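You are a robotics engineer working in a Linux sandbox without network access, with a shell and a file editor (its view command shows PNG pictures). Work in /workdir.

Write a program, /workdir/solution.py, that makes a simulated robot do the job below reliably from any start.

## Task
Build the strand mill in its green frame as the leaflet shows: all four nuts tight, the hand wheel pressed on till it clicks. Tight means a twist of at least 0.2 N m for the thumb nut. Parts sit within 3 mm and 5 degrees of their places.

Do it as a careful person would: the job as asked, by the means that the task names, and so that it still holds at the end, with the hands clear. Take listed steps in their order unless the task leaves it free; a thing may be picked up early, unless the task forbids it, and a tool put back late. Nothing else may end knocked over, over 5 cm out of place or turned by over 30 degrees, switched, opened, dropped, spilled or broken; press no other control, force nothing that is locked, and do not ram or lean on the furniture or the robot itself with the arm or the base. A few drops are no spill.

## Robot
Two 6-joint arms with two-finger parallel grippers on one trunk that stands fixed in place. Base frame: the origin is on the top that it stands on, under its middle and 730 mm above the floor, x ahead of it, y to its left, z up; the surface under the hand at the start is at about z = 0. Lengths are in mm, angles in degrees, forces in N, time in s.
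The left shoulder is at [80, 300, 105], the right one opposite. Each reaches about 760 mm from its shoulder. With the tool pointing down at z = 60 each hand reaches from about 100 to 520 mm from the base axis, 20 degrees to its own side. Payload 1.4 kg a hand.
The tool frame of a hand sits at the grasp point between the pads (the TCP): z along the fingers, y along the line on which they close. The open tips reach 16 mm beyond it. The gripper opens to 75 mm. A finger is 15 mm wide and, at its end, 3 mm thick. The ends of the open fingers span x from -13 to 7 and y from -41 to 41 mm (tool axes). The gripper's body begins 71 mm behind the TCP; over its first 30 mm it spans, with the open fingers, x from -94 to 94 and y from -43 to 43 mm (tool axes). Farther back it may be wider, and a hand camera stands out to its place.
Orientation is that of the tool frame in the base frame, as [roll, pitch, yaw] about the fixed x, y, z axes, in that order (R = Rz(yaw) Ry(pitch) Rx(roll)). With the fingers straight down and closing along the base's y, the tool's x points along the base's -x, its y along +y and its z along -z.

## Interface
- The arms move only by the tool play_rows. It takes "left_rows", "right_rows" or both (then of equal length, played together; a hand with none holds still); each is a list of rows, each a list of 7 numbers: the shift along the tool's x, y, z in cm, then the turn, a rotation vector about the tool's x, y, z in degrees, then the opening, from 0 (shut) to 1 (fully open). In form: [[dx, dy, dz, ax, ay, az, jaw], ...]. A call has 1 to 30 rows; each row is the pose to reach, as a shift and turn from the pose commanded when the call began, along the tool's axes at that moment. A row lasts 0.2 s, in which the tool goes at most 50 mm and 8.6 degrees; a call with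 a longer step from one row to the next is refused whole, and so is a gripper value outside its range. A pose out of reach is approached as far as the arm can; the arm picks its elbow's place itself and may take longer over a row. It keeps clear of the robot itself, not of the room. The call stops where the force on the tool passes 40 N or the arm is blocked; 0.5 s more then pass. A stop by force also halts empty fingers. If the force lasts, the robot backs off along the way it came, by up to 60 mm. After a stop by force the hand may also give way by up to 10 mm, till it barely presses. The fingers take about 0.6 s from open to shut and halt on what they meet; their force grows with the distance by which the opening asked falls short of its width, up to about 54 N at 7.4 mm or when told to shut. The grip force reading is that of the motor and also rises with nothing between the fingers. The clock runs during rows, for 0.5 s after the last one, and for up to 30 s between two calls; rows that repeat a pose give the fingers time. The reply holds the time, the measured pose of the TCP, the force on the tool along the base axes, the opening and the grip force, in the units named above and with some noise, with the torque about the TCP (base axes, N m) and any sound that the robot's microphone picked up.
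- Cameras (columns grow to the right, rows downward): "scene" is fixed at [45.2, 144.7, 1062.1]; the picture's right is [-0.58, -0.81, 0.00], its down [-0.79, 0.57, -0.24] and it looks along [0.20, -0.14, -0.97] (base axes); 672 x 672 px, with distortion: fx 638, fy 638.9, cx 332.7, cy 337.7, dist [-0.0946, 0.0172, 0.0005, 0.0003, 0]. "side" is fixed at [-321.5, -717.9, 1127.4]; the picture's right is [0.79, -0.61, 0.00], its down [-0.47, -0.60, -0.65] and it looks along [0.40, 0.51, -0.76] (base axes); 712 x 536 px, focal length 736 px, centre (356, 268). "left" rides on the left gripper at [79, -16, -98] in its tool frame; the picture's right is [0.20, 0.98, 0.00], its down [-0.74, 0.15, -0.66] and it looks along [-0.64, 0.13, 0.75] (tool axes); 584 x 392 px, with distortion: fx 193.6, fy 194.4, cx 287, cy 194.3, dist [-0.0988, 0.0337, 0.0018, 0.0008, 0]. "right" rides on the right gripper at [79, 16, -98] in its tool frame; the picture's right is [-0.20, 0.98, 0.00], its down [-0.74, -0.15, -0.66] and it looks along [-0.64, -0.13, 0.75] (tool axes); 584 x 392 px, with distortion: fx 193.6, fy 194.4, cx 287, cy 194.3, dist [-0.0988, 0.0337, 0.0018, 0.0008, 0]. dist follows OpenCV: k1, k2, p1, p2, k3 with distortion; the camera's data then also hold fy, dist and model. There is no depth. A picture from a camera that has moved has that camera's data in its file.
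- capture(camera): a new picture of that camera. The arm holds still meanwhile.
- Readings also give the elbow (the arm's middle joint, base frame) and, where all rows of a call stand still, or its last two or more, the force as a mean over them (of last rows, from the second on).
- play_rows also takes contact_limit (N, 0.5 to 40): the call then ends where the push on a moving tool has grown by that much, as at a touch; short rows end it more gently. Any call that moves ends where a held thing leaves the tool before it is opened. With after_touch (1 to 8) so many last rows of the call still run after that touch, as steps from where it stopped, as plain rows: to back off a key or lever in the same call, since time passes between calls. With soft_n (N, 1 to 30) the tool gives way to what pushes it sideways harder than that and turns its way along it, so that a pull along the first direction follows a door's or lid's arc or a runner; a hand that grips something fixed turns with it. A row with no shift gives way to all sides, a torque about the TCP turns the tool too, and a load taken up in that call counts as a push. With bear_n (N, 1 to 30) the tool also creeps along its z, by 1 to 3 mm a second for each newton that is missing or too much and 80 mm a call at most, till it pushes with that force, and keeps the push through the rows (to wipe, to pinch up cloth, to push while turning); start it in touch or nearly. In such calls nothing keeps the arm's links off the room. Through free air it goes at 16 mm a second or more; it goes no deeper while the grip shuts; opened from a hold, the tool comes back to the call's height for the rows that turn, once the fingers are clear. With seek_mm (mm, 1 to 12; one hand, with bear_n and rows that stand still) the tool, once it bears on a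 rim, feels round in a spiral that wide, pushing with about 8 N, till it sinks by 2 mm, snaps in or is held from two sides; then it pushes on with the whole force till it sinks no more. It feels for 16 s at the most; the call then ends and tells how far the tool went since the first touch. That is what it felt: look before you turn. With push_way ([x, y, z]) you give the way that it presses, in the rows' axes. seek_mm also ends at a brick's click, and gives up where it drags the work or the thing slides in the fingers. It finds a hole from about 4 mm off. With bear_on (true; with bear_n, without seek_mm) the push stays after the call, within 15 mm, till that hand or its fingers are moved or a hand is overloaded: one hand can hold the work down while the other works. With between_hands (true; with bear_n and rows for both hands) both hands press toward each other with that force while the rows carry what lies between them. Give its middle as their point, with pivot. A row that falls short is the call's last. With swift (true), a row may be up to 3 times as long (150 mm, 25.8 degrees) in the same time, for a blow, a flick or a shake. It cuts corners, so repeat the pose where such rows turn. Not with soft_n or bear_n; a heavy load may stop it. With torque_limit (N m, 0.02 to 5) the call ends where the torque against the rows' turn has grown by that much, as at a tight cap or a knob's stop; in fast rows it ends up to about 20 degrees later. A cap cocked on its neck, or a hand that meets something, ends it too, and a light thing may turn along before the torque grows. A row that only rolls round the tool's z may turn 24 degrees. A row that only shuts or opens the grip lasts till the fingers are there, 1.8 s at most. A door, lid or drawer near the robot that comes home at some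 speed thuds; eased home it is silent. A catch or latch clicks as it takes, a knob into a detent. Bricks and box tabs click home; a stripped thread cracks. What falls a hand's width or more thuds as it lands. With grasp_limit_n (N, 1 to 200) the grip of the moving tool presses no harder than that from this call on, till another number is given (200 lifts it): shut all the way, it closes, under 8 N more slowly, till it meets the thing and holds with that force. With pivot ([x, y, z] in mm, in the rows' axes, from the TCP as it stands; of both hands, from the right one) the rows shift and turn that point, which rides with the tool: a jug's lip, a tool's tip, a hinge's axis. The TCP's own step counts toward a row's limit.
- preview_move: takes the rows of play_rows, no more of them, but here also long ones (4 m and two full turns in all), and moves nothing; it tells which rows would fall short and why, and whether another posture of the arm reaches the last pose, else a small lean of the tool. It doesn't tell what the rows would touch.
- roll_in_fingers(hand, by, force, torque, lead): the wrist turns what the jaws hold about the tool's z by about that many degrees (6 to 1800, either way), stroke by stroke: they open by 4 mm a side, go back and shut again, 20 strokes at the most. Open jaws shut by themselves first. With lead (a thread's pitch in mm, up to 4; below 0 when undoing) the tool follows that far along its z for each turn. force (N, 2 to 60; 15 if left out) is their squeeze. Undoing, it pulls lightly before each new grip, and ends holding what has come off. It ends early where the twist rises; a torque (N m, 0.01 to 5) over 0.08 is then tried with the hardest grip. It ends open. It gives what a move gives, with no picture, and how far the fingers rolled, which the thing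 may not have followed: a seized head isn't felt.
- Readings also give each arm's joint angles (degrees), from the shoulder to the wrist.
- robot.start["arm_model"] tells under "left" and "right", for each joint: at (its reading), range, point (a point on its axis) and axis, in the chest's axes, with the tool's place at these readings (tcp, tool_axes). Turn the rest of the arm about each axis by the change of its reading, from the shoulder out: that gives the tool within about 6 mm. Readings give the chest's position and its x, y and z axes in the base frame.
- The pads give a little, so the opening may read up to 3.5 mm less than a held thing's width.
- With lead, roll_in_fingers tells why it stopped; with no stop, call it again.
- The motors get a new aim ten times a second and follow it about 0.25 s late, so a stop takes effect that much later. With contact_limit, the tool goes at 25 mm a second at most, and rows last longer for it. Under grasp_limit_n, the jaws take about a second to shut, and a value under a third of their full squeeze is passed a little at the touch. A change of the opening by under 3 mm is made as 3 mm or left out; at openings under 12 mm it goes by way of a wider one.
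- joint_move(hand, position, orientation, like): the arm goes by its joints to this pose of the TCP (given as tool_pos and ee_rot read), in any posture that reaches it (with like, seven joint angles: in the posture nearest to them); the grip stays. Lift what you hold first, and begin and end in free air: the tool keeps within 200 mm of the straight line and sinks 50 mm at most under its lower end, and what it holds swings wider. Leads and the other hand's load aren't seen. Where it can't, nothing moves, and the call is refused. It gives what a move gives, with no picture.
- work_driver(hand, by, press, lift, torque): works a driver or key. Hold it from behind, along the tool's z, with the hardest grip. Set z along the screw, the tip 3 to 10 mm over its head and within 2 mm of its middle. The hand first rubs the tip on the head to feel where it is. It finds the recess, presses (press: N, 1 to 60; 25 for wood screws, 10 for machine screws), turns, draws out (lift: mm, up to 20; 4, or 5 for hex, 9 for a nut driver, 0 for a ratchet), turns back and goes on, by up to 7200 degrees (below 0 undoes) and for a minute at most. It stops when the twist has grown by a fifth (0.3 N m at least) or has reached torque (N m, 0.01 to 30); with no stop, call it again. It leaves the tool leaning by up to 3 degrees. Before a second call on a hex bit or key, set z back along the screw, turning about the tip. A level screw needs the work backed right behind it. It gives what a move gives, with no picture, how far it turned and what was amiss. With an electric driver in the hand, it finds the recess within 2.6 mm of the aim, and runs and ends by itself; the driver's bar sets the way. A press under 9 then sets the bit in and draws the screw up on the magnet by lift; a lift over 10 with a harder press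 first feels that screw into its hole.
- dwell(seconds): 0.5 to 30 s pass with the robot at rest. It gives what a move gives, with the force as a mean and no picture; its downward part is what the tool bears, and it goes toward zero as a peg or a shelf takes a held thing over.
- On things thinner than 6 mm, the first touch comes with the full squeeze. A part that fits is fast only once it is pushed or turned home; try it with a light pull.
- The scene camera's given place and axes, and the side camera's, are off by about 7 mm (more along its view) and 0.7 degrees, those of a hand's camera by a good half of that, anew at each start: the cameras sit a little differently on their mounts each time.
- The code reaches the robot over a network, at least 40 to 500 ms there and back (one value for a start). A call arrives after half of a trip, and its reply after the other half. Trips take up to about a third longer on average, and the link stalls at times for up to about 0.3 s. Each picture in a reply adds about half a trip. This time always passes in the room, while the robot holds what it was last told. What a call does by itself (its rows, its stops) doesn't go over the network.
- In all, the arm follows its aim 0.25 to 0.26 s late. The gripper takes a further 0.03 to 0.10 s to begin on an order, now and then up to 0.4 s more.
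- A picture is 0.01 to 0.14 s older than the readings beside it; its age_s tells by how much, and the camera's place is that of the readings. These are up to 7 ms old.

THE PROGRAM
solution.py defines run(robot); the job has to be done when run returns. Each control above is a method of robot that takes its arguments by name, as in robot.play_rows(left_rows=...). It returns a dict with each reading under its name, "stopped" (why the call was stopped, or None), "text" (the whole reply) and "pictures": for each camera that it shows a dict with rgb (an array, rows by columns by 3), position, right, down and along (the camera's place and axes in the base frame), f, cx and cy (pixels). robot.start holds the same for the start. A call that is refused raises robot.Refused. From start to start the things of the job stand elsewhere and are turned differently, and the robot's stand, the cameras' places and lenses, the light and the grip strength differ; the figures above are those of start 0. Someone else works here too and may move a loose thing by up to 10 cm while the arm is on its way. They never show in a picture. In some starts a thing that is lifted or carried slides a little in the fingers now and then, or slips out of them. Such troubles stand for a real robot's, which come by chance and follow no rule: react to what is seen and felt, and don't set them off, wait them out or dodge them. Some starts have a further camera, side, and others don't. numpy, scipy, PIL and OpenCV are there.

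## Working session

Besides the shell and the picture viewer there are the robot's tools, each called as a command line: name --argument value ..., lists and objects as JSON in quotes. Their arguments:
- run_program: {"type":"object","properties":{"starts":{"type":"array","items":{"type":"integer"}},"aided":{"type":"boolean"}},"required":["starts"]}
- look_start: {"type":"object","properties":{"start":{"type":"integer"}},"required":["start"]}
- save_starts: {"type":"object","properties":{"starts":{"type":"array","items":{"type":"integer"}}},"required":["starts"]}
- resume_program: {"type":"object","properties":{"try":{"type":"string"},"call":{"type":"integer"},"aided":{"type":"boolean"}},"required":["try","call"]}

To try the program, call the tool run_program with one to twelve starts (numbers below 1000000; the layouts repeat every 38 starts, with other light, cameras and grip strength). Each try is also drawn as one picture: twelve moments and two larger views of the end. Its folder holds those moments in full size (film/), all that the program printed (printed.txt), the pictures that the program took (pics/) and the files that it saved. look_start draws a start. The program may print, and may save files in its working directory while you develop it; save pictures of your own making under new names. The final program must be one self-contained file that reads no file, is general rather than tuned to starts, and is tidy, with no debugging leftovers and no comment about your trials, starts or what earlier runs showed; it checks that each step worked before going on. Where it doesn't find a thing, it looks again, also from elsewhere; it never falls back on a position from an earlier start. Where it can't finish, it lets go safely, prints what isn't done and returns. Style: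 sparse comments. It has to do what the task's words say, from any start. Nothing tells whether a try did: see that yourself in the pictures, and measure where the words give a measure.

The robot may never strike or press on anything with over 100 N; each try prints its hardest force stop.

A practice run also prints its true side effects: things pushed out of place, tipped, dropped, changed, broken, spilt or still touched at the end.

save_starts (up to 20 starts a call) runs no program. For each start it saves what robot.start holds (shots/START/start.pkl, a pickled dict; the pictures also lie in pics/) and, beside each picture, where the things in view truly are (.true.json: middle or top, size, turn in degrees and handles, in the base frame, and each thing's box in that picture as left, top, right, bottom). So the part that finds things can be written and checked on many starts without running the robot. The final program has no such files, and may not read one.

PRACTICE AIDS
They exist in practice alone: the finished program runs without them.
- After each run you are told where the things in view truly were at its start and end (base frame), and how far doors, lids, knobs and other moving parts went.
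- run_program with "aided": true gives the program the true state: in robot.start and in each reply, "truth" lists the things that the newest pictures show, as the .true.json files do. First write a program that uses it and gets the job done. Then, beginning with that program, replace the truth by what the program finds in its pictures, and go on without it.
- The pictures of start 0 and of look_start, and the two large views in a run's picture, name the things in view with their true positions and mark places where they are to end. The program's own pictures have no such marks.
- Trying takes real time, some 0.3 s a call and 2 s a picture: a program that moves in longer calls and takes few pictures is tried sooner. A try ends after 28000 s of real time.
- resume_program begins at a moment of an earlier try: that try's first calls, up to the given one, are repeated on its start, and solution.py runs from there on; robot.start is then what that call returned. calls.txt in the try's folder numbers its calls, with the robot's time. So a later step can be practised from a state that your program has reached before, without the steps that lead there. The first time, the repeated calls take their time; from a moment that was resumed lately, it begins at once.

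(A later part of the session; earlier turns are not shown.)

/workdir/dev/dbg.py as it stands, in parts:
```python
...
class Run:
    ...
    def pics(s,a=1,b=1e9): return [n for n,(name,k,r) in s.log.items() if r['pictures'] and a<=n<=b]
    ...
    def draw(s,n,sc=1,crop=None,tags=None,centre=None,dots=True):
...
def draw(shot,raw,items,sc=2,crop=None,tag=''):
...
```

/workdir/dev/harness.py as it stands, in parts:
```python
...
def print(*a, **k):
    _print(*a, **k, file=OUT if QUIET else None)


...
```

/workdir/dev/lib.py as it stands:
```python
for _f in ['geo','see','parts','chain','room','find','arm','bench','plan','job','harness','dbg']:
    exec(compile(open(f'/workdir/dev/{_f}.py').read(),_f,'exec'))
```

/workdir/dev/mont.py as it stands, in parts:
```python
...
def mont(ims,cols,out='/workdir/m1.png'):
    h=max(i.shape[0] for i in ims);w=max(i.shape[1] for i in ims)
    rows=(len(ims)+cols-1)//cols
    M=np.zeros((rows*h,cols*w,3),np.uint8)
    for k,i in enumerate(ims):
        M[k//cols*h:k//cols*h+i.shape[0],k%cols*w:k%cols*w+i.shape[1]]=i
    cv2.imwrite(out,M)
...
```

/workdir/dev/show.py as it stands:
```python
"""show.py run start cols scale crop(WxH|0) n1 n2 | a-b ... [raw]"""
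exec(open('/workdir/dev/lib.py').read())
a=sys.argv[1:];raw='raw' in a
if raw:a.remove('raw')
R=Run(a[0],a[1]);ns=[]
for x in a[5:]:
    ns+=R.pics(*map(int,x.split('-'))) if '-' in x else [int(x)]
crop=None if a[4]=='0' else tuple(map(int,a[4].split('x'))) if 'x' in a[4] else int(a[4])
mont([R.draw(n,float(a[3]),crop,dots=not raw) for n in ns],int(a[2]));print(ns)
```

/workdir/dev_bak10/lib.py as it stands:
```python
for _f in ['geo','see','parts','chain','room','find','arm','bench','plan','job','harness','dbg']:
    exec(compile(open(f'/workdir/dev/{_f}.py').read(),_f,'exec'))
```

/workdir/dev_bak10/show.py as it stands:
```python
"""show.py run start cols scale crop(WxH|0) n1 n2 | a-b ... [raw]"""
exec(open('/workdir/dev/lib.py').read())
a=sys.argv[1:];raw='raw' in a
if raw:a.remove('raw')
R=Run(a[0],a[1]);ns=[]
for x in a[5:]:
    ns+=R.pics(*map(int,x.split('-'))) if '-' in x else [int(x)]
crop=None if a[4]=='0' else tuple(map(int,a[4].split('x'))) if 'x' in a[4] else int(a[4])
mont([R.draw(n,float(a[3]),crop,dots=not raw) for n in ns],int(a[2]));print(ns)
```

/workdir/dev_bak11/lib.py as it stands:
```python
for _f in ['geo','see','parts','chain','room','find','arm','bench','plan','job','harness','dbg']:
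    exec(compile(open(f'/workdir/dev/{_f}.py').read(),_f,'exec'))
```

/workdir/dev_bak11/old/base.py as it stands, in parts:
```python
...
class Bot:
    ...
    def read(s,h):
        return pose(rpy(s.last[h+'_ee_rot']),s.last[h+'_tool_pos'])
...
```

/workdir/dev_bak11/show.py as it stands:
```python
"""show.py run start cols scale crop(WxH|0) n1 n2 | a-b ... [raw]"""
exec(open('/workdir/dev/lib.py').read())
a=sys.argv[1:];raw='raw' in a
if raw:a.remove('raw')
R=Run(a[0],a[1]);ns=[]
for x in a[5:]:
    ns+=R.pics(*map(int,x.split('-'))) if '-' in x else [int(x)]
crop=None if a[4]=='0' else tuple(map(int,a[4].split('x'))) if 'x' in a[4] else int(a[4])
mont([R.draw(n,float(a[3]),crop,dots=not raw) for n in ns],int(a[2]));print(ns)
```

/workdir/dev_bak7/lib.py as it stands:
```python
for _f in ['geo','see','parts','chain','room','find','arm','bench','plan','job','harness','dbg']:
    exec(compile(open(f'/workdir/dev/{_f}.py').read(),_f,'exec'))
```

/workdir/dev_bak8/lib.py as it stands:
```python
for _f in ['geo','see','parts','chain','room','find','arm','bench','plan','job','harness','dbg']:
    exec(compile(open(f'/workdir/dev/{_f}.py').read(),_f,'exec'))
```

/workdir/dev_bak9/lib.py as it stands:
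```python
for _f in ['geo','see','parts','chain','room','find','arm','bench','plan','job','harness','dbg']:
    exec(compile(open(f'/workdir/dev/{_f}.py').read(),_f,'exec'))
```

run_program --starts '[381,385,388,391,395,410,414,416]' --aided true

```text
start 381: the program ran to its end; ended at 2632 s after 1288 calls; force stops 0; side effects: none; picture: runs/055_start381/film.png
truly, at the start (base frame, mm): brass bearing block middle [171.0, 30.0, 13.0], turned -66.0 degrees; black spacer block middle [427.0, 75.0, 16.0], turned 49.0 degrees; brass bearing block middle [341.0, 169.0, 13.0], turned -119.0 degrees; brass bearing block middle [225.0, 134.0, 13.0], turned 13.0 degrees; black spacer block middle [96.0, 22.0, 16.0], turned -149.0 degrees; brass bearing block middle [425.0, 214.0, 13.0], turned -82.0 degrees; steel roller middle [253.0, 334.0, 25.0], turned 0.0 degrees; red rubber roller middle [317.0, 345.0, 25.0], turned 0.0 degrees; clamp bar middle [365.0, -146.0, 18.0], turned -90.0 degrees; clamp bar middle [365.0, -204.0, 18.0], turned -90.0 degrees; blue strand guide middle [335.0, -310.0, 46.0], turned -90.0 degrees; thumb nut middle [189.0, -294.0, 8.0], turned -147.0 degrees; thumb nut middle [423.0, -9.0, 8.0], turned 77.0 degrees; thumb nut middle [244.0, -107.0, 8.0], turned 5.0 degrees; thumb nut middle [278.0, -304.0, 8.0], turned 15.0 degrees; wooden hand wheel middle [102.0, -119.0, 16.0], turned -178.0 degrees
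truly, at the end (base frame, mm): brass bearing block middle [335.0, -35.0, 58.0], turned -90.0 degrees; black spacer block middle [335.0, -35.0, 87.0], turned 90.0 degrees; brass bearing block middle [335.0, 55.0, 115.0], turned -90.0 degrees; brass bearing block middle [335.0, 55.0, 58.0], turned 90.0 degrees; black spacer block middle [335.0, 55.0, 87.0], turned 90.0 degrees; brass bearing block middle [335.0, -35.0, 115.0], turned -90.0 degrees; steel roller middle [335.0, 1.0, 71.0], turned 180.0 degrees; red rubber roller middle [335.0, 10.0, 102.0], turned 180.0 degrees; clamp bar middle [336.0, 55.0, 132.0], turned -90.0 degrees; clamp bar middle [335.0, -36.0, 132.0], turned -90.0 degrees; blue strand guide middle [277.0, 10.0, 57.0], turned -90.0 degrees; thumb nut middle [361.0, -35.0, 144.0], turned 47.0 degrees; thumb nut middle [309.0, 55.0, 144.0], turned -107.0 degrees; thumb nut middle [361.0, 55.0, 144.0], turned -41.0 degrees; thumb nut middle [309.0, -35.0, 144.0], turned -112.0 degrees; wooden hand wheel middle [335.0, -69.0, 71.0], turned 180.0 degrees
3.  ] -180 1.0 0.38 0.32 79
set down brass block [-184.93  -51.18] -5 102
peck left spacer block [0. 0.] [ 0.68 -0.61] -4.1 207
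set down spacer block [-184.85  -26.18] -3 249
will drop spacer block [1]
injected slip 267 gap 0.0 [151.8, -20.7, 171.1]
TROUBLE 267 the right arm injected: the held thing left the tool
forget spacer block [-182.69  -22.26  149.11] 267
part spacer block [-178.18   39.88   14.4 ] 101 0.0 0.87 0.63 270
peck right spacer block [0. 0.] [1.05 1.24] -2.4 299
rocked right spacer block 3 33 2.5 308
rocked right spacer block 2 26 1.9 310
will drop clamp bar [15]
TROUBLE 616 the right hand does not get to the thumb nut
peck front right thumb nut [0. 0.] [ 0.58 -0.73] 0.3 645
will drop thumb nut [2]
injected slip 755 gap 0.0 [451.8, 47.0, 201.8]
TROUBLE 755 the left arm injected: the held thing left the tool
forget thumb nut [119.44  36.2  187.44] 755
part thumb nut [130.8  -31.68   8.  ] 0 1.0 0.88 0.80 758
peck back right thumb nut [0. 0.] [ 0.34 -1.63] 0.4 802
TROUBLE 893 there is no way to take a thumb nut
TROUBLE 905 there is no way to take a thumb nut
pushed thumb nut left [ 0. 66.  0.] [-1.07 -1.4   3.06 -0.2  -0.21  0.15] [ 3.4 -3.4  0. ] 935
set down thumb nut [ 15.87 198.17] -3 971
set down thumb nut [ 91.19 295.32] -1 998
peck front left thumb nut [0. 0.] [ 1.3  -1.55] 0.1 1027
peck front left thumb nut [0. 1.] [1.66 0.53] 0.0 1031
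slid hand wheel 1140 [-0.02 -0.27 -1.01 -0.97 -1.12  1.39]
will drop hand wheel [6]
injected slip 1143 gap 0.0 [166.8, -142.7, 129.6]
TROUBLE 1143 the right arm injected: the held thing left the tool
forget hand wheel [-167.85 -147.79  118.94] 1143
part hand wheel [-183.34 -164.05   24.93] 33 0.7 0.87 0.65 1146
!stopped 1162 stopped in row 10 (right hand): the held thing left the tool; the commanded pose is now the measured
!sound 1162 thud
TROUBLE 1162 the right arm stopped in row 10 (right hand): the held thing left the tool; the commanded 
forget hand wheel [ -10.77 -216.96  304.03] 1162
part hand wheel [ 61.23 -74.53  24.5 ] -8 1.0 0.83 0.33 1165
slid hand wheel 1181 [-0.59 -0.57 -0.39 -1.38 -4.07  1.74]
peck hand wheel [0. 0.] [-1.47  0.57] -6.0 1196
peck hand wheel [ 0.5 -1. ] [-0.94 -1.07] -6.0 1203
peck hand wheel [1. 1.] [-0.46  1.21] -5.7 1210
peck hand wheel [ 2.  -0.5] [-0.17 -1.38] -6.2 1217
peck hand wheel [2.5 0.5] [0.71 0.15] -5.9 1224
peck hand wheel [0.5 2.5] [-1.12  2.6 ] -5.7 1231
!sound 1246 snap
TROUBLE 1256 the strand guide does not lie as it did
done 16 of 16
calls 1288 cpu 665

start 385: the program ran to its end; ended at 2220 s after 1146 calls; force stops 0; side effects: none; picture: runs/055_start385/film.png
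truly, at the start (base frame, mm): brass bearing block middle [162.0, 188.0, 13.0], turned -76.0 degrees; black spacer block middle [429.0, -55.0, 16.0], turned 8.0 degrees; brass bearing block middle [410.0, 230.0, 13.0], turned -71.0 degrees; brass bearing block middle [393.0, 320.0, 13.0], turned 120.0 degrees; black spacer block middle [214.0, 34.0, 16.0], turned -168.0 degrees; brass bearing block middle [263.0, 269.0, 13.0], turned -128.0 degrees; steel roller middle [253.0, 384.0, 25.0], turned 0.0 degrees; red rubber roller middle [317.0, 395.0, 25.0], turned 0.0 degrees; clamp bar middle [365.0, -96.0, 18.0], turned -90.0 degrees; clamp bar middle [365.0, -154.0, 18.0], turned -90.0 degrees; blue strand guide middle [335.0, -260.0, 46.0], turned -90.0 degrees; thumb nut middle [451.0, -208.0, 8.0], turned -44.0 degrees; thumb nut middle [298.0, -348.0, 8.0], turned 6.0 degrees; thumb nut middle [259.0, -227.0, 8.0], turned 45.0 degrees; thumb nut middle [185.0, 92.0, 8.0], turned -119.0 degrees; wooden hand wheel middle [248.0, -71.0, 16.0], turned 91.0 degrees
truly, at the end (base frame, mm): brass bearing block middle [335.0, 105.0, 58.0], turned -90.0 degrees; black spacer block middle [335.0, 15.0, 87.0], turned 90.0 degrees; brass bearing block middle [335.0, 105.0, 115.0], turned -90.0 degrees; brass bearing block middle [335.0, 15.0, 58.0], turned -90.0 degrees; black spacer block middle [335.0, 105.0, 87.0], turned -90.0 degrees; brass bearing block middle [335.0, 15.0, 115.0], turned -90.0 degrees; steel roller middle [335.0, 51.0, 71.0], turned 179.0 degrees; red rubber roller middle [335.0, 60.0, 102.0], turned 180.0 degrees; clamp bar middle [334.0, 104.0, 132.0], turned -90.0 degrees; clamp bar middle [334.0, 15.0, 132.0], turned -90.0 degrees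; blue strand guide middle [277.0, 60.0, 57.0], turned 89.0 degrees; thumb nut middle [309.0, 15.0, 144.0], turned -145.0 degrees; thumb nut middle [361.0, 15.0, 144.0], turned -76.0 degrees; thumb nut middle [361.0, 105.0, 144.0], turned 77.0 degrees; thumb nut middle [309.0, 105.0, 144.0], turned -84.0 degrees; wooden hand wheel middle [334.0, -19.0, 71.0], turned 0.0 degrees
doubt lower left brass block 0.17 n9 [-0.04  0.13 -1.01] 69
will drop brass block [14]
!sound 86 thud
injected slip 87 gap 0.0 [323.6, 22.5, 481.4]
TROUBLE 87 the left arm injected: the held thing left the tool
forget brass block [  6.95 -45.85 468.26] 87
part brass block [81.03 49.22  9.35] 175 0.0 0.60 0.56 92
set down brass block [-207.39  -32.1 ] -3 124
set down brass block [-210.25 -155.09] -3 178
rocked left spacer block 3 19 0.8 295
!stopped 527 stopped in row 4 (left hand): the held thing left the tool; the commanded pose is now the measured o
TROUBLE 527 the left arm stopped in row 4 (left hand): the held thing left the tool; the commanded pos
forget thumb nut [-150.3    32.32   38.7 ] 527
part thumb nut [-157.68   32.48    8.  ] -1 1.0 0.99 0.66 531
TROUBLE 892 the thumb nut does not lie as it did
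forget thumb nut [ -36.95 -407.9     8.  ] 898
part thumb nut [-116.53 -361.48    8.  ] -2 1.0 0.87 0.89 898
will drop hand wheel [13]
!sound 1047 thud
injected slip 1048 gap 0.0 [336.2, -59.4, 125.7]
TROUBLE 1048 the right arm injected: the held thing left the tool
forget hand wheel [   6.64 -115.29  119.53] 1048
part hand wheel [ 127.86 -197.31   24.5 ] -3 1.0 0.82 0.73 1051
!sound 1088 snap
will drop strand guide [6]
!sound 1106 thud
injected slip 1107 gap 0.0 [311.9, -55.0, 254.3]
TROUBLE 1107 the right arm injected: the held thing left the tool
forget strand guide [ -15.56 -106.19  213.64] 1107
part strand guide [ -22.18 -226.29    3.  ] -67 0.0 0.83 0.84 1110
done 16 of 16
calls 1146 cpu 134

start 388: the program ran to its end; ended at 2045 s after 1245 calls; force stops 0; side effects: none; picture: runs/055_start388/film.png
truly, at the start (base frame, mm): brass bearing block middle [204.0, 147.0, 13.0], turned -18.0 degrees; black spacer block middle [80.0, 31.0, 16.0], turned 96.0 degrees; brass bearing block middle [427.0, 162.0, 13.0], turned -77.0 degrees; brass bearing block middle [243.0, 210.0, 13.0], turned -139.0 degrees; black spacer block middle [353.0, 135.0, 16.0], turned 112.0 degrees; brass bearing block middle [302.0, 142.0, 13.0], turned -105.0 degrees; steel roller middle [253.0, 334.0, 25.0], turned 0.0 degrees; red rubber roller middle [317.0, 345.0, 25.0], turned 0.0 degrees; clamp bar middle [365.0, -146.0, 18.0], turned -90.0 degrees; clamp bar middle [365.0, -204.0, 18.0], turned -90.0 degrees; blue strand guide middle [335.0, -310.0, 46.0], turned -90.0 degrees; thumb nut middle [212.0, -5.0, 8.0], turned -124.0 degrees; thumb nut middle [146.0, -157.0, 8.0], turned 114.0 degrees; thumb nut middle [272.0, -111.0, 8.0], turned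 152.0 degrees; thumb nut middle [475.0, -214.0, 8.0], turned -71.0 degrees; wooden hand wheel middle [404.0, -81.0, 16.0], turned -131.0 degrees
truly, at the end (base frame, mm): brass bearing block middle [335.0, 55.0, 58.0], turned 90.0 degrees; black spacer block middle [335.0, 55.0, 87.0], turned -90.0 degrees; brass bearing block middle [335.0, -35.0, 115.0], turned 90.0 degrees; brass bearing block middle [335.0, -35.0, 58.0], turned 90.0 degrees; black spacer block middle [335.0, -35.0, 87.0], turned -89.0 degrees; brass bearing block middle [335.0, 55.0, 115.0], turned -90.0 degrees; steel roller middle [335.0, 1.0, 71.0], turned -180.0 degrees; red rubber roller middle [335.0, 10.0, 102.0], turned 0.0 degrees; clamp bar middle [335.0, 56.0, 132.0], turned -90.0 degrees; clamp bar middle [335.0, -35.0, 132.0], turned -91.0 degrees; blue strand guide middle [276.0, 10.0, 57.0], turned 90.0 degrees; thumb nut middle [361.0, 55.0, 144.0], turned -146.0 degrees; thumb nut middle [361.0, -35.0, 144.0], turned 153.0 degrees; thumb nut middle [309.0, 55.0, 144.0], turned 126.0 degrees; thumb nut middle [309.0, -35.0, 144.0], turned -130.0 degrees; wooden hand wheel middle [335.0, -69.0, 71.0], turned 0.0 degrees
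will drop brass block [10]
injected slip 76 gap 0.0 [157.4, 71.0, 63.7]
TROUBLE 76 the left arm injected: the held thing left the tool
forget brass block [-169.8    65.25   44.42] 76
part brass block [-168.45   63.07   13.  ] 84 1.0 0.48 0.36 79
TROUBLE 90 the brass block does not lie as it did
forget brass block [-171.85   64.01   13.  ] 98
part brass block [-183.63  148.84   13.  ] 105 1.0 0.78 0.74 98
doubt lower right brass block 0.20 n7 [-0.11 -0.88 -1.05] 144
will drop spacer block [10]
!sound 198 thud
injected slip 199 gap 0.0 [321.3, 69.9, 221.9]
TROUBLE 199 the left arm injected: the held thing left the tool
forget spacer block [ -7.59  61.58 200.  ] 199
part spacer block [-136.16    2.46    9.35] 55 0.0 0.86 0.83 204
peck left spacer block [0. 0.] [0.82 0.66] -4.4 259
set down spacer block [-174.55   88.5 ] -5 306
slid spacer block 344 [1.8  0.03 3.97 0.17 0.17 0.01]
will drop red roller [7]
!sound 377 thud
injected slip 378 gap 0.0 [349.0, 211.4, 133.3]
TROUBLE 378 the left arm injected: the held thing left the tool
forget red roller [ 16.11 205.55 123.04] 378
part red roller [ 13.28 220.83  15.  ] 131 1.0 0.82 0.67 381
!stopped 461 stopped in row 8 (left hand): the held thing left the tool; the commanded pose is now the measured o
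!sound 461 thud
TROUBLE 461 the left arm stopped in row 8 (left hand): the held thing left the tool; the commanded pos
forget brass block [ 60.93  62.06 243.15] 461
part brass block [139.2  119.66   9.35] -161 0.0 0.84 0.71 464
slid brass block 500 [-0.58  0.31  0.58 -0.19  0.05  0.28]
set down brass block [  2.49 186.84] -3 510
will drop thumb nut [1]
injected slip 859 gap 0.0 [429.6, -172.3, 120.4]
TROUBLE 859 the right arm injected: the held thing left the tool
forget thumb nut [  96.96 -181.4   113.97] 859
part thumb nut [ 132.5  -224.44    8.  ] 2 1.0 1.01 0.70 862
will drop hand wheel [1]
injected slip 1149 gap 0.0 [388.3, -115.7, 110.7]
TROUBLE 1149 the right arm injected: the held thing left the tool
forget hand wheel [  53.34 -118.51  103.47] 1149
part hand wheel [ 73.02 -68.35  24.93] 4 0.7 0.47 0.15 1152
!sound 1200 snap
peck strand guide [0. 0.] [ 0.28 -1.3 ] -2.2 1233
done 16 of 16
calls 1245 cpu 117

start 391: the program ran to its end; ended at 2480 s after 1466 calls; force stops 0; side effects: none; picture: runs/055_start391/film.png
truly, at the start (base frame, mm): brass bearing block middle [232.0, -184.0, 13.0], turned 44.0 degrees; black spacer block middle [117.0, -112.0, 16.0], turned -171.0 degrees; brass bearing block middle [289.0, 90.0, 13.0], turned -114.0 degrees; brass bearing block middle [427.0, -12.0, 13.0], turned -71.0 degrees; black spacer block middle [220.0, -80.0, 16.0], turned 89.0 degrees; brass bearing block middle [370.0, 158.0, 13.0], turned -89.0 degrees; steel roller middle [253.0, 234.0, 25.0], turned 0.0 degrees; red rubber roller middle [317.0, 245.0, 25.0], turned 0.0 degrees; clamp bar middle [365.0, -246.0, 18.0], turned -90.0 degrees; clamp bar middle [365.0, -304.0, 18.0], turned -90.0 degrees; blue strand guide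 middle [335.0, -410.0, 46.0], turned -90.0 degrees; thumb nut middle [425.0, -56.0, 8.0], turned -170.0 degrees; thumb nut middle [259.0, 31.0, 8.0], turned 178.0 degrees; thumb nut middle [446.0, -109.0, 8.0], turned 65.0 degrees; thumb nut middle [152.0, -47.0, 8.0], turned -166.0 degrees; wooden hand wheel middle [103.0, -484.0, 16.0], turned -5.0 degrees
truly, at the end (base frame, mm): brass bearing block middle [335.0, -135.0, 58.0], turned -90.0 degrees; black spacer block middle [335.0, -45.0, 87.0], turned -90.0 degrees; brass bearing block middle [289.0, 90.0, 13.0], turned -114.0 degrees; brass bearing block middle [335.0, -45.0, 58.0], turned -90.0 degrees; black spacer block middle [335.0, -135.0, 87.0], turned 90.0 degrees; brass bearing block middle [370.0, 158.0, 13.0], turned -89.0 degrees; steel roller middle [335.0, -102.0, 71.0], turned -180.0 degrees; red rubber roller middle [335.0, -65.0, 128.0], turned -14.0 degrees; clamp bar middle [365.0, -246.0, 18.0], turned -90.0 degrees; clamp bar middle [365.0, -304.0, 18.0], turned -90.0 degrees; blue strand guide middle [335.0, -410.0, 46.0], turned -90.0 degrees; thumb nut middle [425.0, -56.0, 8.0], turned -170.0 degrees; thumb nut middle [259.0, 31.0, 8.0], turned 178.0 degrees; thumb nut middle [446.0, -109.0, 8.0], turned 65.0 degrees; thumb nut middle [152.0, -47.0, 8.0], turned -166.0 degrees; wooden hand wheel middle [103.0, -484.0, 16.0], turned -5.0 degrees
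ler [29.52 -1.54 26.12] 155 1.0 0.72 0.34 883
forget brass block [-45.86 180.87  13.  ] 954
forget brass block [ 36.88 250.24  13.  ] 954
TROUBLE 954 no red roller is to be seen
part brass block [-46.31 180.18  13.  ] -19 -1.0 0.49 0.30 956
part brass block [ 36.72 248.03  13.  ] 0 -1.0 0.36 0.26 956
part red roller [29.61 -1.54 26.16] 155 1.0 0.69 0.35 956
forget brass block [-45.49 180.42  13.  ] 1027
forget brass block [ 37.03 250.24  13.  ] 1027
TROUBLE 1027 no red roller is to be seen
part brass block [-46.6  179.34  13.  ] -25 -1.0 0.48 0.31 1029
part brass block [ 35.44 247.83  13.  ] -177 -1.0 0.63 0.32 1029
part red roller [29.42 -1.39 25.96] 154 1.0 0.69 0.33 1029
forget brass block [-45.06 180.68  13.  ] 1100
forget brass block [ 36.9  250.37  13.  ] 1100
TROUBLE 1100 no red roller is to be seen
part brass block [-46.53 179.98  13.  ] -21 -1.0 0.43 0.31 1102
part brass block [ 33.81 247.62  14.4 ] -177 0.0 0.55 0.40 1102
part red roller [29.45 -1.54 26.02] 155 1.0 0.69 0.35 1102
forget brass block [-45.25 180.84  13.  ] 1173
forget brass block [ 37.01 250.46  13.  ] 1173
TROUBLE 1173 no red roller is to be seen
part brass block [ 34.93 247.93  13.  ] -176 -1.0 0.57 0.30 1175
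part brass block [-46.57 179.67  13.  ] -22 -1.0 0.40 0.33 1175
part red roller [29.53 -1.45 26.1 ] 155 1.0 0.67 0.36 1175
forget brass block [ 36.77 250.42  13.  ] 1246
forget brass block [-45.44 180.71  13.  ] 1246
TROUBLE 1246 no red roller is to be seen
part brass block [-46.37 180.21  13.  ] -20 -1.0 0.46 0.31 1248
part brass block [ 35.43 247.72  13.  ] -177 -1.0 0.57 0.32 1248
part red roller [29.49 -1.48 26.09] 155 1.0 0.69 0.35 1248
forget brass block [-45.42 180.64  13.  ] 1319
forget brass block [ 36.89 250.63  13.  ] 1319
TROUBLE 1319 no red roller is to be seen
part brass block [ 35.12 247.95  13.  ] -176 -1.0 0.63 0.31 1321
part brass block [-46.59 179.59  13.  ] -22 -1.0 0.42 0.29 1321
part red roller [29.5  -1.49 26.08] 155 1.0 0.68 0.35 1321
forget brass block [ 37.   250.38  13.  ] 1392
forget brass block [-45.4  180.84  13.  ] 1392
TROUBLE 1392 no red roller is to be seen
part brass block [-46.23 180.28  13.  ] -20 -1.0 0.48 0.33 1394
part brass block [ 34.88 247.96  13.  ] -176 -1.0 0.58 0.30 1394
part red roller [29.37 -1.41 26.  ] 154 1.0 0.69 0.34 1394
forget brass block [-45.77 180.95  13.  ] 1465
forget brass block [ 36.56 250.6   13.  ] 1465
TROUBLE 1465 no red roller is to be seen
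GAVE UP no red roller is to be seen
done 5 of 16
calls 1466 cpu 245

start 395: the program ran to its end; ended at 2531 s after 1613 calls; force stops 0; side effects: none; picture: runs/055_start395/film.png
truly, at the start (base frame, mm): brass bearing block middle [213.0, 319.0, 13.0], turned -75.0 degrees; black spacer block middle [165.0, 196.0, 16.0], turned -173.0 degrees; brass bearing block middle [304.0, 315.0, 13.0], turned -91.0 degrees; brass bearing block middle [106.0, 563.0, 13.0], turned 44.0 degrees; black spacer block middle [372.0, 114.0, 16.0], turned -91.0 degrees; brass bearing block middle [227.0, 372.0, 13.0], turned -68.0 degrees; steel roller middle [203.0, 484.0, 25.0], turned 0.0 degrees; red rubber roller middle [267.0, 495.0, 25.0], turned 0.0 degrees; clamp bar middle [315.0, 4.0, 18.0], turned -90.0 degrees; clamp bar middle [315.0, -54.0, 18.0], turned -90.0 degrees; blue strand guide middle [285.0, -160.0, 46.0], turned -90.0 degrees; thumb nut middle [339.0, -110.0, 8.0], turned -60.0 degrees; thumb nut middle [18.0, -170.0, 8.0], turned -52.0 degrees; thumb nut middle [390.0, -41.0, 8.0], turned -113.0 degrees; thumb nut middle [380.0, 209.0, 8.0], turned -92.0 degrees; wooden hand wheel middle [187.0, -6.0, 16.0], turned -169.0 degrees
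truly, at the end (base frame, mm): brass bearing block middle [285.0, 205.0, 58.0], turned -90.0 degrees; black spacer block middle [285.0, 115.0, 87.0], turned 90.0 degrees; brass bearing block middle [285.0, 205.0, 115.0], turned -90.0 degrees; brass bearing block middle [285.0, 115.0, 58.0], turned 90.0 degrees; black spacer block middle [285.0, 205.0, 87.0], turned -90.0 degrees; brass bearing block middle [285.0, 115.0, 115.0], turned -90.0 degrees; steel roller middle [285.0, 151.0, 71.0], turned -180.0 degrees; red rubber roller middle [285.0, 161.0, 102.0], turned 180.0 degrees; clamp bar middle [285.0, 204.0, 132.0], turned -90.0 degrees; clamp bar middle [285.0, 114.0, 132.0], turned 90.0 degrees; blue strand guide middle [227.0, 160.0, 57.0], turned -90.0 degrees; thumb nut middle [311.0, 205.0, 144.0], turned -83.0 degrees; thumb nut middle [259.0, 115.0, 144.0], turned -16.0 degrees; thumb nut middle [259.0, 205.0, 144.0], turned -147.0 degrees; thumb nut middle [311.0, 115.0, 144.0], turned 113.0 degrees; wooden hand wheel middle [286.0, 81.0, 71.0], turned -180.0 degrees
will drop brass block [7]
!sound 69 thud
injected slip 70 gap 0.0 [336.4, 442.2, 201.6]
TROUBLE 70 the left arm injected: the held thing left the tool
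forget brass block [ 54.81 284.88 183.95] 70
part brass block [ 88.25 379.71  13.  ] -28 -1.0 0.74 0.54 73
set down brass block [ 76.58 225.74] -5 108
set down brass block [ 76.58 230.19] -5 178
doubt lower right brass block 0.36 n5 [-0.    0.09  0.91] 221
will drop steel roller [13]
!sound 236 thud
injected slip 237 gap 0.0 [274.4, 166.3, 223.8]
TROUBLE 237 the left arm injected: the held thing left the tool
forget steel roller [-11.9    6.93 213.64] 237
part steel roller [-73.79 132.94  15.  ] -166 1.0 0.29 0.58 240
will drop spacer block [12]
injected slip 357 gap 0.0 [418.8, 249.5, 118.8]
TROUBLE 357 the left arm injected: the held thing left the tool
forget spacer block [129.67  90.61 111.14] 357
part spacer block [ 93.78 179.21   9.35] 156 0.0 0.86 0.62 360
slid spacer block 408 [ 2.62 -0.17 -0.35  0.55  0.42 -0.89]
set down spacer block [-144.31  -76.62] -5 418
will drop clamp bar [11]
injected slip 673 gap 0.0 [289.2, 202.5, 179.7]
TROUBLE 673 the left arm injected: the held thing left the tool
forget clamp bar [  1.27  43.86 165.27] 673
part clamp bar [102.08  40.74   4.  ] 13 1.0 0.58 0.46 678
TROUBLE 766 there is no way to take a clamp bar
TROUBLE 807 there is no way to take a clamp bar
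pushed clamp bar left [  -0. -114.    0.] [-1.42  0.33  0.45  0.02 -0.32  0.08] [-3.2  1.6  0.4] 854
pushed clamp bar left [-10.87 -40.57   0.  ] [ 2.72 -0.   -0.17  0.08  0.63  0.53] [-2.8  2.6  1.2] 905
slid clamp bar 949 [-0.33  0.18  0.61 -0.05 -0.51  0.23]
set down clamp bar [  1.58 200.75] -5 959
will drop thumb nut [2]
injected slip 1009 gap 0.0 [375.5, 26.5, 139.1]
TROUBLE 1009 the left arm injected: the held thing left the tool
forget thumb nut [  86.15 -131.22  126.55] 1009
part thumb nut [  68.84 -227.99    8.  ] -2 1.0 0.96 0.64 1012
peck back left thumb nut [0. 0.] [1.62 0.32] 0.2 1041
set down thumb nut [-148.48 -224.23] -5 1415
!sound 1576 snap
done 16 of 16
calls 1613 cpu 389

start 410: the program ran to its end; ended at 2596 s after 1245 calls; force stops 0; side effects: none; picture: runs/055_start410/film.png
truly, at the start (base frame, mm): brass bearing block middle [336.0, 362.0, 13.0], turned 111.0 degrees; black spacer block middle [241.0, 289.0, 16.0], turned -94.0 degrees; brass bearing block middle [383.0, 171.0, 13.0], turned -128.0 degrees; brass bearing block middle [74.0, 86.0, 13.0], turned -96.0 degrees; black spacer block middle [282.0, 219.0, 16.0], turned -43.0 degrees; brass bearing block middle [214.0, 188.0, 13.0], turned -67.0 degrees; steel roller middle [203.0, 384.0, 25.0], turned 0.0 degrees; red rubber roller middle [267.0, 395.0, 25.0], turned 0.0 degrees; clamp bar middle [315.0, -96.0, 18.0], turned -90.0 degrees; clamp bar middle [315.0, -154.0, 18.0], turned -90.0 degrees; blue strand guide middle [285.0, -260.0, 46.0], turned -90.0 degrees; thumb nut middle [381.0, 118.0, 8.0], turned -87.0 degrees; thumb nut middle [195.0, -219.0, 8.0], turned -134.0 degrees; thumb nut middle [147.0, 99.0, 8.0], turned -140.0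 degrees; thumb nut middle [401.0, -216.0, 8.0], turned -108.0 degrees; wooden hand wheel middle [14.0, -106.0, 16.0], turned 124.0 degrees
truly, at the end (base frame, mm): brass bearing block middle [285.0, 15.0, 58.0], turned 90.0 degrees; black spacer block middle [285.0, 15.0, 87.0], turned 90.0 degrees; brass bearing block middle [285.0, 15.0, 115.0], turned -90.0 degrees; brass bearing block middle [285.0, 105.0, 58.0], turned -90.0 degrees; black spacer block middle [285.0, 105.0, 87.0], turned -90.0 degrees; brass bearing block middle [285.0, 105.0, 115.0], turned -90.0 degrees; steel roller middle [285.0, 48.0, 71.0], turned 180.0 degrees; red rubber roller middle [285.0, 59.0, 102.0], turned 0.0 degrees; clamp bar middle [284.0, 105.0, 132.0], turned -91.0 degrees; clamp bar middle [285.0, 14.0, 133.0], turned -90.0 degrees; blue strand guide middle [285.0, -260.0, 46.0], turned -90.0 degrees; thumb nut middle [311.0, 105.0, 144.0], turned -41.0 degrees; thumb nut middle [50.0, -183.0, 12.0], turned -146.0 degrees; thumb nut middle [259.0, 105.0, 144.0], turned -100.0 degrees; thumb nut middle [437.0, -143.0, 12.0], turned 170.0 degrees; wooden hand wheel middle [14.0, -106.0, 16.0], turned 124.0 degrees
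slid spacer block 147 [-3.2   0.04  0.64 -0.02  0.04  0.05]
will drop spacer block [2]
injected slip 149 gap 0.0 [309.4, 161.5, 225.5]
TROUBLE 149 the left arm injected: the held thing left the tool
forget spacer block [ 36.59 116.32 191.74] 149
part spacer block [ 60.05 127.89   9.35] 37 0.0 0.88 0.67 152
set down spacer block [100.63 297.68] -3 225
will drop red roller [13]
!sound 276 thud
injected slip 277 gap 0.0 [321.1, 170.4, 178.8]
TROUBLE 277 the left arm injected: the held thing left the tool
forget red roller [ 37.63 121.88 161.7 ] 277
part red roller [ 38.46 152.49  15.  ] 77 1.0 0.78 0.64 280
will drop thumb nut [8]
!sound 727 thud
injected slip 728 gap 0.0 [308.8, 11.9, 179.7]
TROUBLE 728 the right arm injected: the held thing left the tool
forget thumb nut [ 25.24 -46.19 168.36] 729
will drop thumb nut [10]
injected slip 848 gap 0.0 [311.3, 12.6, 181.2]
TROUBLE 848 the right arm injected: the held thing left the tool
forget thumb nut [ 27.82 -46.04 170.8 ] 848
part thumb nut [-234.35 -243.54   12.56] 34 0.0 0.90 0.60 851
TROUBLE 943 there is no way to take a thumb nut
TROUBLE 961 there is no way to take a thumb nut
TROUBLE 998 there is no way to take a thumb nut
TROUBLE 1029 there is no way to take a thumb nut
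TROUBLE 1066 there is no way to take a thumb nut
TROUBLE 1085 there is no way to take a thumb nut
TROUBLE 1121 there is no way to take a thumb nut
TROUBLE 1152 there is no way to take a thumb nut
TROUBLE 1183 there is no way to take a thumb nut
TROUBLE 1214 there is no way to take a thumb nut
TROUBLE 1245 there is no way to take a thumb nut
GAVE UP there is no way to take a thumb nut
done 12 of 16
calls 1245 cpu 749

start 414: the program ran to its end; ended at 2448 s after 1402 calls; force stops 0; side effects: none; picture: runs/055_start414/film.png
truly, at the start (base frame, mm): brass bearing block middle [469.0, 343.0, 13.0], turned -144.0 degrees; black spacer block middle [249.0, -194.0, 16.0], turned -9.0 degrees; brass bearing block middle [291.0, 249.0, 13.0], turned -114.0 degrees; brass bearing block middle [401.0, 164.0, 13.0], turned -163.0 degrees; black spacer block middle [207.0, 172.0, 16.0], turned -46.0 degrees; brass bearing block middle [437.0, 264.0, 13.0], turned -93.0 degrees; steel roller middle [253.0, 384.0, 25.0], turned 0.0 degrees; red rubber roller middle [317.0, 395.0, 25.0], turned 0.0 degrees; clamp bar middle [365.0, -96.0, 18.0], turned -90.0 degrees; clamp bar middle [365.0, -154.0, 18.0], turned -90.0 degrees; blue strand guide middle [335.0, -260.0, 46.0], turned -90.0 degrees; thumb nut middle [202.0, 29.0, 8.0], turned 69.0 degrees; thumb nut middle [397.0, -251.0, 8.0], turned 4.0 degrees; thumb nut middle [185.0, -328.0, 8.0], turned -95.0 degrees; thumb nut middle [283.0, -391.0, 8.0], turned -44.0 degrees; wooden hand wheel middle [226.0, -51.0, 16.0], turned -116.0 degrees
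truly, at the end (base frame, mm): brass bearing block middle [335.0, 105.0, 58.0], turned -90.0 degrees; black spacer block middle [335.0, 15.0, 87.0], turned -90.0 degrees; brass bearing block middle [335.0, 15.0, 58.0], turned -90.0 degrees; brass bearing block middle [335.0, 15.0, 115.0], turned 91.0 degrees; black spacer block middle [335.0, 105.0, 87.0], turned -90.0 degrees; brass bearing block middle [335.0, 105.0, 115.0], turned -90.0 degrees; steel roller middle [335.0, 51.0, 71.0], turned -180.0 degrees; red rubber roller middle [335.0, 60.0, 102.0], turned -180.0 degrees; clamp bar middle [336.0, 104.0, 132.0], turned -90.0 degrees; clamp bar middle [334.0, 15.0, 132.0], turned -90.0 degrees; blue strand guide middle [276.0, 60.0, 57.0], turned -90.0 degrees; thumb nut middle [361.0, 105.0, 144.0], turned 111.0 degrees; thumb nut middle [309.0, 15.0, 144.0], turned -98.0 degrees; thumb nut middle [309.0, 105.0, 144.0], turned 116.0 degrees; thumb nut middle [361.0, 15.0, 144.0], turned -89.0 degrees; wooden hand wheel middle [336.0, -19.0, 71.0], turned -180.0 degrees
doubt lower left brass block 0.20 n12 [-0.02  0.25 -0.25] 57
will drop brass block [15]
injected slip 73 gap 0.0 [330.7, 15.0, 174.4]
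TROUBLE 73 the left arm injected: the held thing left the tool
forget brass block [ -1.25 -45.77 155.37] 73
part brass block [100.93  -9.82   9.35] -121 0.0 0.82 0.70 76
set down brass block [-195.74  -81.2 ] -3 235
doubt lower right brass block 0.60 n9 [-0.05 -0.63 -0.39] 281
will drop spacer block [4]
!sound 366 thud
injected slip 367 gap 0.0 [283.4, -131.5, 169.3]
TROUBLE 367 the left arm injected: the held thing left the tool
forget spacer block [ -55.25 -197.63  145.66] 367
part spacer block [-192.37 -235.17    9.35] 7 0.0 0.78 0.79 370
set down spacer block [-200.36  -73.2 ] -3 410
TROUBLE 548 there is no way to take a brass block
set down brass block [ -94.19 -229.62] -1 734
TROUBLE 1081 the thumb nut does not lie as it did
forget thumb nut [ -52.39 -449.82    8.  ] 1088
part thumb nut [ -12.42 -493.43    8.  ] 4 1.0 0.99 0.83 1088
!sound 1366 snap
done 16 of 16
calls 1402 cpu 276

start 416: the program ran to its end; ended at 333 s after 176 calls; force stops 0; side effects: sm steel is still touched; picture: runs/055_start416/film.png
truly, at the start (base frame, mm): brass bearing block middle [434.0, 199.0, 13.0], turned -113.0 degrees; black spacer block middle [108.0, -58.0, 16.0], turned 174.0 degrees; brass bearing block middle [314.0, 135.0, 13.0], turned -57.0 degrees; brass bearing block middle [181.0, 45.0, 13.0], turned -45.0 degrees; black spacer block middle [184.0, 201.0, 16.0], turned -37.0 degrees; brass bearing block middle [425.0, 102.0, 13.0], turned -68.0 degrees; steel roller middle [253.0, 334.0, 25.0], turned 0.0 degrees; red rubber roller middle [317.0, 345.0, 25.0], turned 0.0 degrees; clamp bar middle [365.0, -146.0, 18.0], turned -90.0 degrees; clamp bar middle [365.0, -204.0, 18.0], turned -90.0 degrees; blue strand guide middle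 [335.0, -310.0, 46.0], turned -90.0 degrees; thumb nut middle [198.0, -65.0, 8.0], turned -39.0 degrees; thumb nut middle [73.0, 66.0, 8.0], turned -141.0 degrees; thumb nut middle [205.0, 150.0, 8.0], turned -87.0 degrees; thumb nut middle [466.0, -220.0, 8.0], turned 12.0 degrees; wooden hand wheel middle [68.0, -138.0, 16.0], turned 54.0 degrees
truly, at the end (base frame, mm): brass bearing block middle [335.0, 55.0, 58.0], turned -90.0 degrees; black spacer block middle [108.0, -58.0, 16.0], turned 174.0 degrees; brass bearing block middle [314.0, 135.0, 13.0], turned -57.0 degrees; brass bearing block middle [335.0, -35.0, 58.0], turned -90.0 degrees; black spacer block middle [184.0, 201.0, 16.0], turned -37.0 degrees; brass bearing block middle [425.0, 102.0, 13.0], turned -68.0 degrees; steel roller middle [340.0, 3.0, 93.0], turned 14.0 degrees; red rubber roller middle [317.0, 345.0, 25.0], turned 0.0 degrees; clamp bar middle [365.0, -146.0, 18.0], turned -90.0 degrees; clamp bar middle [365.0, -204.0, 18.0], turned -90.0 degrees; blue strand guide middle [335.0, -310.0, 46.0], turned -90.0 degrees; thumb nut middle [198.0, -65.0, 8.0], turned -39.0 degrees; thumb nut middle [73.0, 66.0, 8.0], turned -141.0 degrees; thumb nut middle [205.0, 150.0, 8.0], turned -87.0 degrees; thumb nut middle [466.0, -220.0, 8.0], turned 12.0 degrees; wooden hand wheel middle [68.0, -138.0, 16.0], turned 54.0 degrees
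will drop brass block [7]
!sound 40 thud
injected slip 41 gap 0.0 [333.5, -32.6, 196.7]
TROUBLE 41 the right arm injected: the held thing left the tool
forget brass block [ -0.89 -42.74 178.03] 41
part brass block [-170.18  -13.89   13.  ] 107 1.0 0.60 0.32 44
doubt lower left brass block 0.17 n10 [-0.06  0.47 -0.45] 119
will drop steel roller [13]
injected slip 134 gap 0.0 [336.9, 30.2, 162.1]
TROUBLE 134 the left arm injected: the held thing left the tool
forget steel roller [ -1.5   -0.47 157.31] 134
part steel roller [ 3.85  1.42 60.84] -2 1.0 0.73 0.71 137
TROUBLE 162 no free way for the left arm
TROUBLE 163 no free way for the left arm
TROUBLE 164 no free way for the left arm
TROUBLE 165 no free way for the left arm
TROUBLE 166 no free way for the left arm
TROUBLE 167 no free way for the left arm
TROUBLE 168 no free way for the left arm
TROUBLE 169 no free way for the left arm
TROUBLE 170 no free way for the left arm
TROUBLE 171 no free way for the left arm
TROUBLE 172 no free way for the left arm
TROUBLE 173 no free way for the left arm
GAVE UP no free way for the left arm
done 2 of 16
calls 176 cpu 72
```

```bash
cd /workdir/dev; grep -n "" /workdir/runs/055_start416/out.txt | sed -n '/injected slip 134/,/TROUBLE 164/p' | cut -c1-210; python3 - <<'EOF'
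exec(open('/workdir/dev/lib.py').read())
R=Run(55,416);print(R.pics(134,176))
EOF
```

```text
178:>> injected slip 134 gap 0.0 [336.9, 30.2, 162.1]
179:>> TROUBLE 134 the left arm injected: the held thing left the tool
180:>> forget steel roller [ -1.5   -0.47 157.31] 134
181:  review brass block [-23.64 127.61  13.  ] 0.26 p0.44
182:  review brass block [87.34 95.02 13.  ] 0.25 p0.44
183:  review spacer block [-226.54  -69.82   15.5 ] 0.31 p0.54
184:  review spacer block [-151.46  187.55   15.5 ] 0.20 p0.55
185:  review thumb nut [-139.17  -75.51    8.  ] 0.38 p0.58
186:  review thumb nut [-262.78   51.63    8.  ] 0.39 p0.55
187:  review thumb nut [ 130.75 -229.62    8.  ] 0.34 p0.59
188:  review hand wheel [-266.45 -148.51   24.5 ] 0.53 p0.72
189:  spot steel roller [ 3.85  1.42 60.84] m71 s0.73 h0.71 137
190:>> part steel roller [ 3.85  1.42 60.84] -2 1.0 0.73 0.71 137
191:  spot steel roller [120.34 188.91  15.  ] m8 s0.16 h0.33 137
192:  spot steel roller [-257.17  222.97   15.  ] m12 s0.18 h0.21 137
193:  spot steel roller [-190.5   468.51   15.  ] m17 s0.36 h0.45 137
194:  spot steel roller [-188.01 -364.4    15.  ] m12 s0.20 h0.12 137
195:  spot steel roller [-122.92  329.64   15.  ] m6 s0.16 h0.18 137
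196:  spot steel roller [-236.44  281.6    15.  ] m6 s0.16 h0.13 137
197:  spot steel roller [-294.03  -76.59   15.  ] m4 s0.17 h0.06 137
198:  spot steel roller [-69.8  250.06  24.52] m3 s0.17 h0.18 137
199:  spot steel roller [-347.74  -57.28   15.  ] m3 s0.15 h0.06 137
200:  spot steel roller [-257.71  -59.98   15.  ] m0 s0.03 h0.28 137
201:  spot steel roller [-118.87  349.41   15.  ] m0 s0.07 h0.27 137
202:  recognise 139 [('steel*', '0.39/29', '1.0'), ('steel*', '0.27/13', '1.0'), ('steel*', '0.15/3', '1.0')]
203:  recognise 141 [('steel*', '0.39/29 0.19/3', '1.0'), ('steel*', '0.27/13 0.48/5', '1.0'), ('steel', '0.36/6 0.15/2', '1.0')]
204:  locate steel roller 0.19 a0.65 n20 s1.4 True 141 [1.54 1.37 1.41] [-0.03 -0.2  -0.01  0.04 -0.    0.01]
205:  review brass block [91.48 93.48 13.  ] 0.09 p0.55
206:# 141 done t=239
207:plan steel roller [-8.91  8.17 81.98] right steel roller 27 3.0
208:  recognise 146 [('steel*', '0.53/46', '1.0'), ('steel*', '0.56/41', '1.0'), ('steel*', '0.45/5', '1.0')]
209:  recognise 148 [('steel*', '0.56/41 0.46/44', '1.0'), ('steel*', '0.30/26 0.56/47', '1.0'), ('steel*', '0.53/46 0.43/27', '1.0')]
210:  locate steel roller 0.47 a0.82 n64 s0.2 True 148 [-0.17  0.    0.1 ] [-0.02 -0.    0.01  0.   -0.    0.  ]
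211:  review brass block [-18.25 126.74  13.  ] 0.11 p0.54
212:# 148 done t=266
213:plan steel roller [-0.69  1.28 70.72] left steel roller 16 6.0
214:  locate steel roller 0.60 a0.76 n76 s0.7 True 152 [ 0.62 -3.32  0.05] [ 0.01 -0.01 -0.01 -0.    0.01  0.  ]
215:  locate steel roller 0.69 a0.84 n88 s1.4 True 154 [-0.56  2.13  0.29] [-0.32  0.13  0.16 -0.   -0.02  0.01]
216:  locate steel roller 0.55 a0.82 n66 s0.5 True 159 [-0.46  0.13  0.4 ] [-0.03  0.09  0.    0.   -0.01  0.  ]
217:  gap 29.3 30 55.9
218:  grip 0.38 n60 s2.2 162 [-0.09 -0.11 -0.3   0.11 -0.55  0.2 ] free 0.41 n65 [-0.2  -0.13 -0.26  0.18 -0.85  0.33]
219:>> TROUBLE 162 no free way for the left arm
220:>> TROUBLE 163 no free way for the left arm
221:>> TROUBLE 164 no free way for the left arm
[137, 139, 141, 146, 148, 152, 154, 159, 162]
```

```bash
cd /workdir/dev; grep -n ">>" /workdir/runs/055_start391/out.txt | cut -c1-150 | head -40
```

```text
106:>> will drop brass block [10]
107:>> !sound 75 thud
108:>> injected slip 76 gap 0.0 [293.8, -194.4, 190.3]
109:>> TROUBLE 76 the right arm injected: the held thing left the tool
110:>> forget brass block [-39.54 -98.28 174.84] 76
120:>> part brass block [ -60.52 -134.59   13.  ] 29 1.0 0.80 0.43 79
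204:>> set down brass block [-145.73  129.66] -5 157
225:>> !stopped 175 stopped in row 5 (right hand): the held thing left the tool; the commanded pose is now the measured 
226:>> TROUBLE 175 the right arm stopped in row 5 (right hand): the held thing left the tool; the commanded p
227:>> forget brass block [-147.76  130.37   41.49] 175
237:>> part brass block [-169.62  131.79   13.  ] -95 -1.0 0.58 0.88 179
284:>> slid brass block 247 [ 2.22 -0.08 -1.73  0.12 15.24 -0.36]
286:>> slid brass block 249 [-1.27  0.31  1.6  -0.49 -2.79 -0.07]
287:>> !stopped 250 stopped in row 4 (left hand): the held thing left the tool; the commanded pose is now the measured o
288:>> TROUBLE 250 the left arm stopped in row 4 (left hand): the held thing left the tool; the commanded pos
289:>> forget brass block [-75.77 475.34  25.86] 250
299:>> part brass block [-77.39 464.16   9.35] 57 0.0 0.83 0.60 254
333:>> set down brass block [ 78.47 482.98] -5 307
371:>> doubt lower left brass block 0.26 n7 [-0.06  0.75 -0.65] 351
423:>> will drop spacer block [5]
424:>> !sound 407 thud
425:>> injected slip 408 gap 0.0 [338.7, -145.6, 181.9]
426:>> TROUBLE 408 the right arm injected: the held thing left the tool
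427:>> forget spacer block [  1.79 -48.44 166.06] 408
436:>> part spacer block [-219.93  284.54   15.5 ] 121 1.0 0.58 0.63 411
531:>> peck right spacer block [0. 0.] [1.79 1.16] -3.7 503
541:>> rocked right spacer block 3 32 3.7 512
543:>> rocked right spacer block 2 32 -2.9 513
546:>> rocked right spacer block 1 25 3.5 515
549:>> rocked right spacer block 0 18 9.4 517
551:>> TROUBLE 518 the right spacer block jams on its way in
553:>> set down spacer block [-220.72  128.54] -3 529
608:>> will drop red roller [10]
609:>> injected slip 590 gap 0.0 [333.7, -84.9, 178.4]
610:>> TROUBLE 590 the left arm injected: the held thing left the tool
611:>> forget red roller [ -1.33  -0.55 170.18] 590
619:>> part red roller [29.66 -1.55 26.15] 155 1.0 0.67 0.34 593
726:>> TROUBLE 673 no red roller is to be seen
729:>> part brass block [-46.3  180.09  13.  ] -20 -1.0 0.44 0.33 675
739:>> part red roller [29.54 -1.51 26.08] 155 1.0 0.68 0.34 675
```

```bash
cd /workdir/dev; python3 show.py 55 416 3 2 520 137 139 146 148 159 162; cp /workdir/m1.png /workdir/m2.png; sed -n '611,728p' /workdir/runs/055_start391/out.txt | grep -v review | cut -c1-170 | head -40; python3 - <<'EOF'
exec(open('/workdir/dev/lib.py').read())
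R=Run(55,391);ns=R.pics(591,612);print(ns)
mont([R.draw(n,1.4,(520,520),dots=False) for n in ns[:6]],3)
EOF
```

```text
[137, 139, 146, 148, 159, 162]
>> forget red roller [ -1.33  -0.55 170.18] 590
  spot red roller [29.66 -1.55 26.15] m5 s0.67 h0.34 593
>> part red roller [29.66 -1.55 26.15] 155 1.0 0.67 0.34 593
  spot red roller [29.65 -1.56 26.15] m5 s0.67 h0.34 593
  spot red roller [40.31 11.47 15.  ] m4 s0.36 h0.59 593
  spot red roller [  1.98 349.13  31.34] m0 s0.04 h-1.00 593
  recognise 606 [('red r*', '0.06/0', '1.0'), ('red r*', '0.03/0', '1.0')]
  recognise 608 [('red r*', '0.06/0 0.03/0', '1.0'), ('red r*', '0.03/0 0.00/0', '1.0'), ('red r*', '0.14/0 0.02/0', '1.0')]
  recognise 610 [('red r*', '0.06/0 0.03/0 0.03/0', '1.0'), ('red r*', '0.03/0 0.00/0 0.07/0', '1.0'), ('red r*', '0.14/0 0.02/0 0.03/0', '1.0')]
forget red roller [29.66 -1.55 26.15] 610
  spot red roller [-13.95 331.21  10.09] m0 s0.00 h-1.00 610
  spot red roller [ -1.04  12.44 115.63] m0 s0.06 h-0.27 610
  spot red roller [-60.27 599.83  15.  ] m0 s0.15 h0.26 610
  spot red roller [-70.82 601.13  15.  ] m0 s0.01 h0.32 610
  spot red roller [111.55  30.56  30.52] m12 s0.30 h0.37 610
  spot red roller [-21.14 330.12  11.41] m0 s0.00 h-1.00 610
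# 610 done t=854
  spot red roller [39.17  8.99 15.  ] m4 s0.38 h0.65 612
  spot red roller [  1.84 349.11  31.3 ] m0 s0.04 h-1.00 612
  spot red roller [224.1  -41.42  21.8 ] m8 s0.25 h0.25 614
  spot red roller [185.45 116.78  15.  ] m4 s0.22 h0.59 616
  spot red roller [-15.45 324.26   1.05] m0 s0.00 h-1.00 616
  spot red roller [37.41 15.6  26.56] m8 s0.39 h0.56 619
  spot red roller [  2.17 349.06  31.35] m0 s0.04 h-1.00 619
  spot red roller [37.45 15.47 26.5 ] m7 s0.37 h0.55 622
  spot red roller [  1.92 349.09  31.31] m0 s0.04 h-1.00 622
  spot red roller [ 20.74 211.56  25.57] m0 s0.17 h0.32 625
  spot red roller [  4.12 339.72  38.76] m0 s0.08 h-0.41 625
  spot red roller [222.12 143.57  15.  ] m16 s0.73 h0.20 627
  spot red roller [-28.44 343.28  25.49] m0 s0.00 h0.00 627
  spot red roller [ 87.3  161.11  15.  ] m0 s0.00 h0.26 629
  spot red roller [ 102.54 -191.11   30.13] m2 s0.30 h0.50 632
  spot red roller [256.02 157.73  15.  ] m7 s0.26 h0.15 635
  spot red roller [-22.44 335.98  18.57] m0 s0.00 h-1.00 638
  spot red roller [ 150.28 -217.78   15.  ] m0 s0.00 h0.13 638
  spot red roller [378.13 180.78  15.  ] m2 s0.17 h0.40 641
  spot red roller [  5.81 327.01  42.42] m0 s0.00 h-0.50 641
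  spot red roller [-22.02 330.58  23.02] m0 s0.00 h-1.00 646
  spot hand wheel [-230.61 -393.87   24.5 ] m68 s0.61 h0.76 649
part hand wheel [-230.61 -393.87   24.5 ] 2 1.0 0.61 0.76 649
[593, 595, 597, 600, 603, 606, 608, 610, 612]
```

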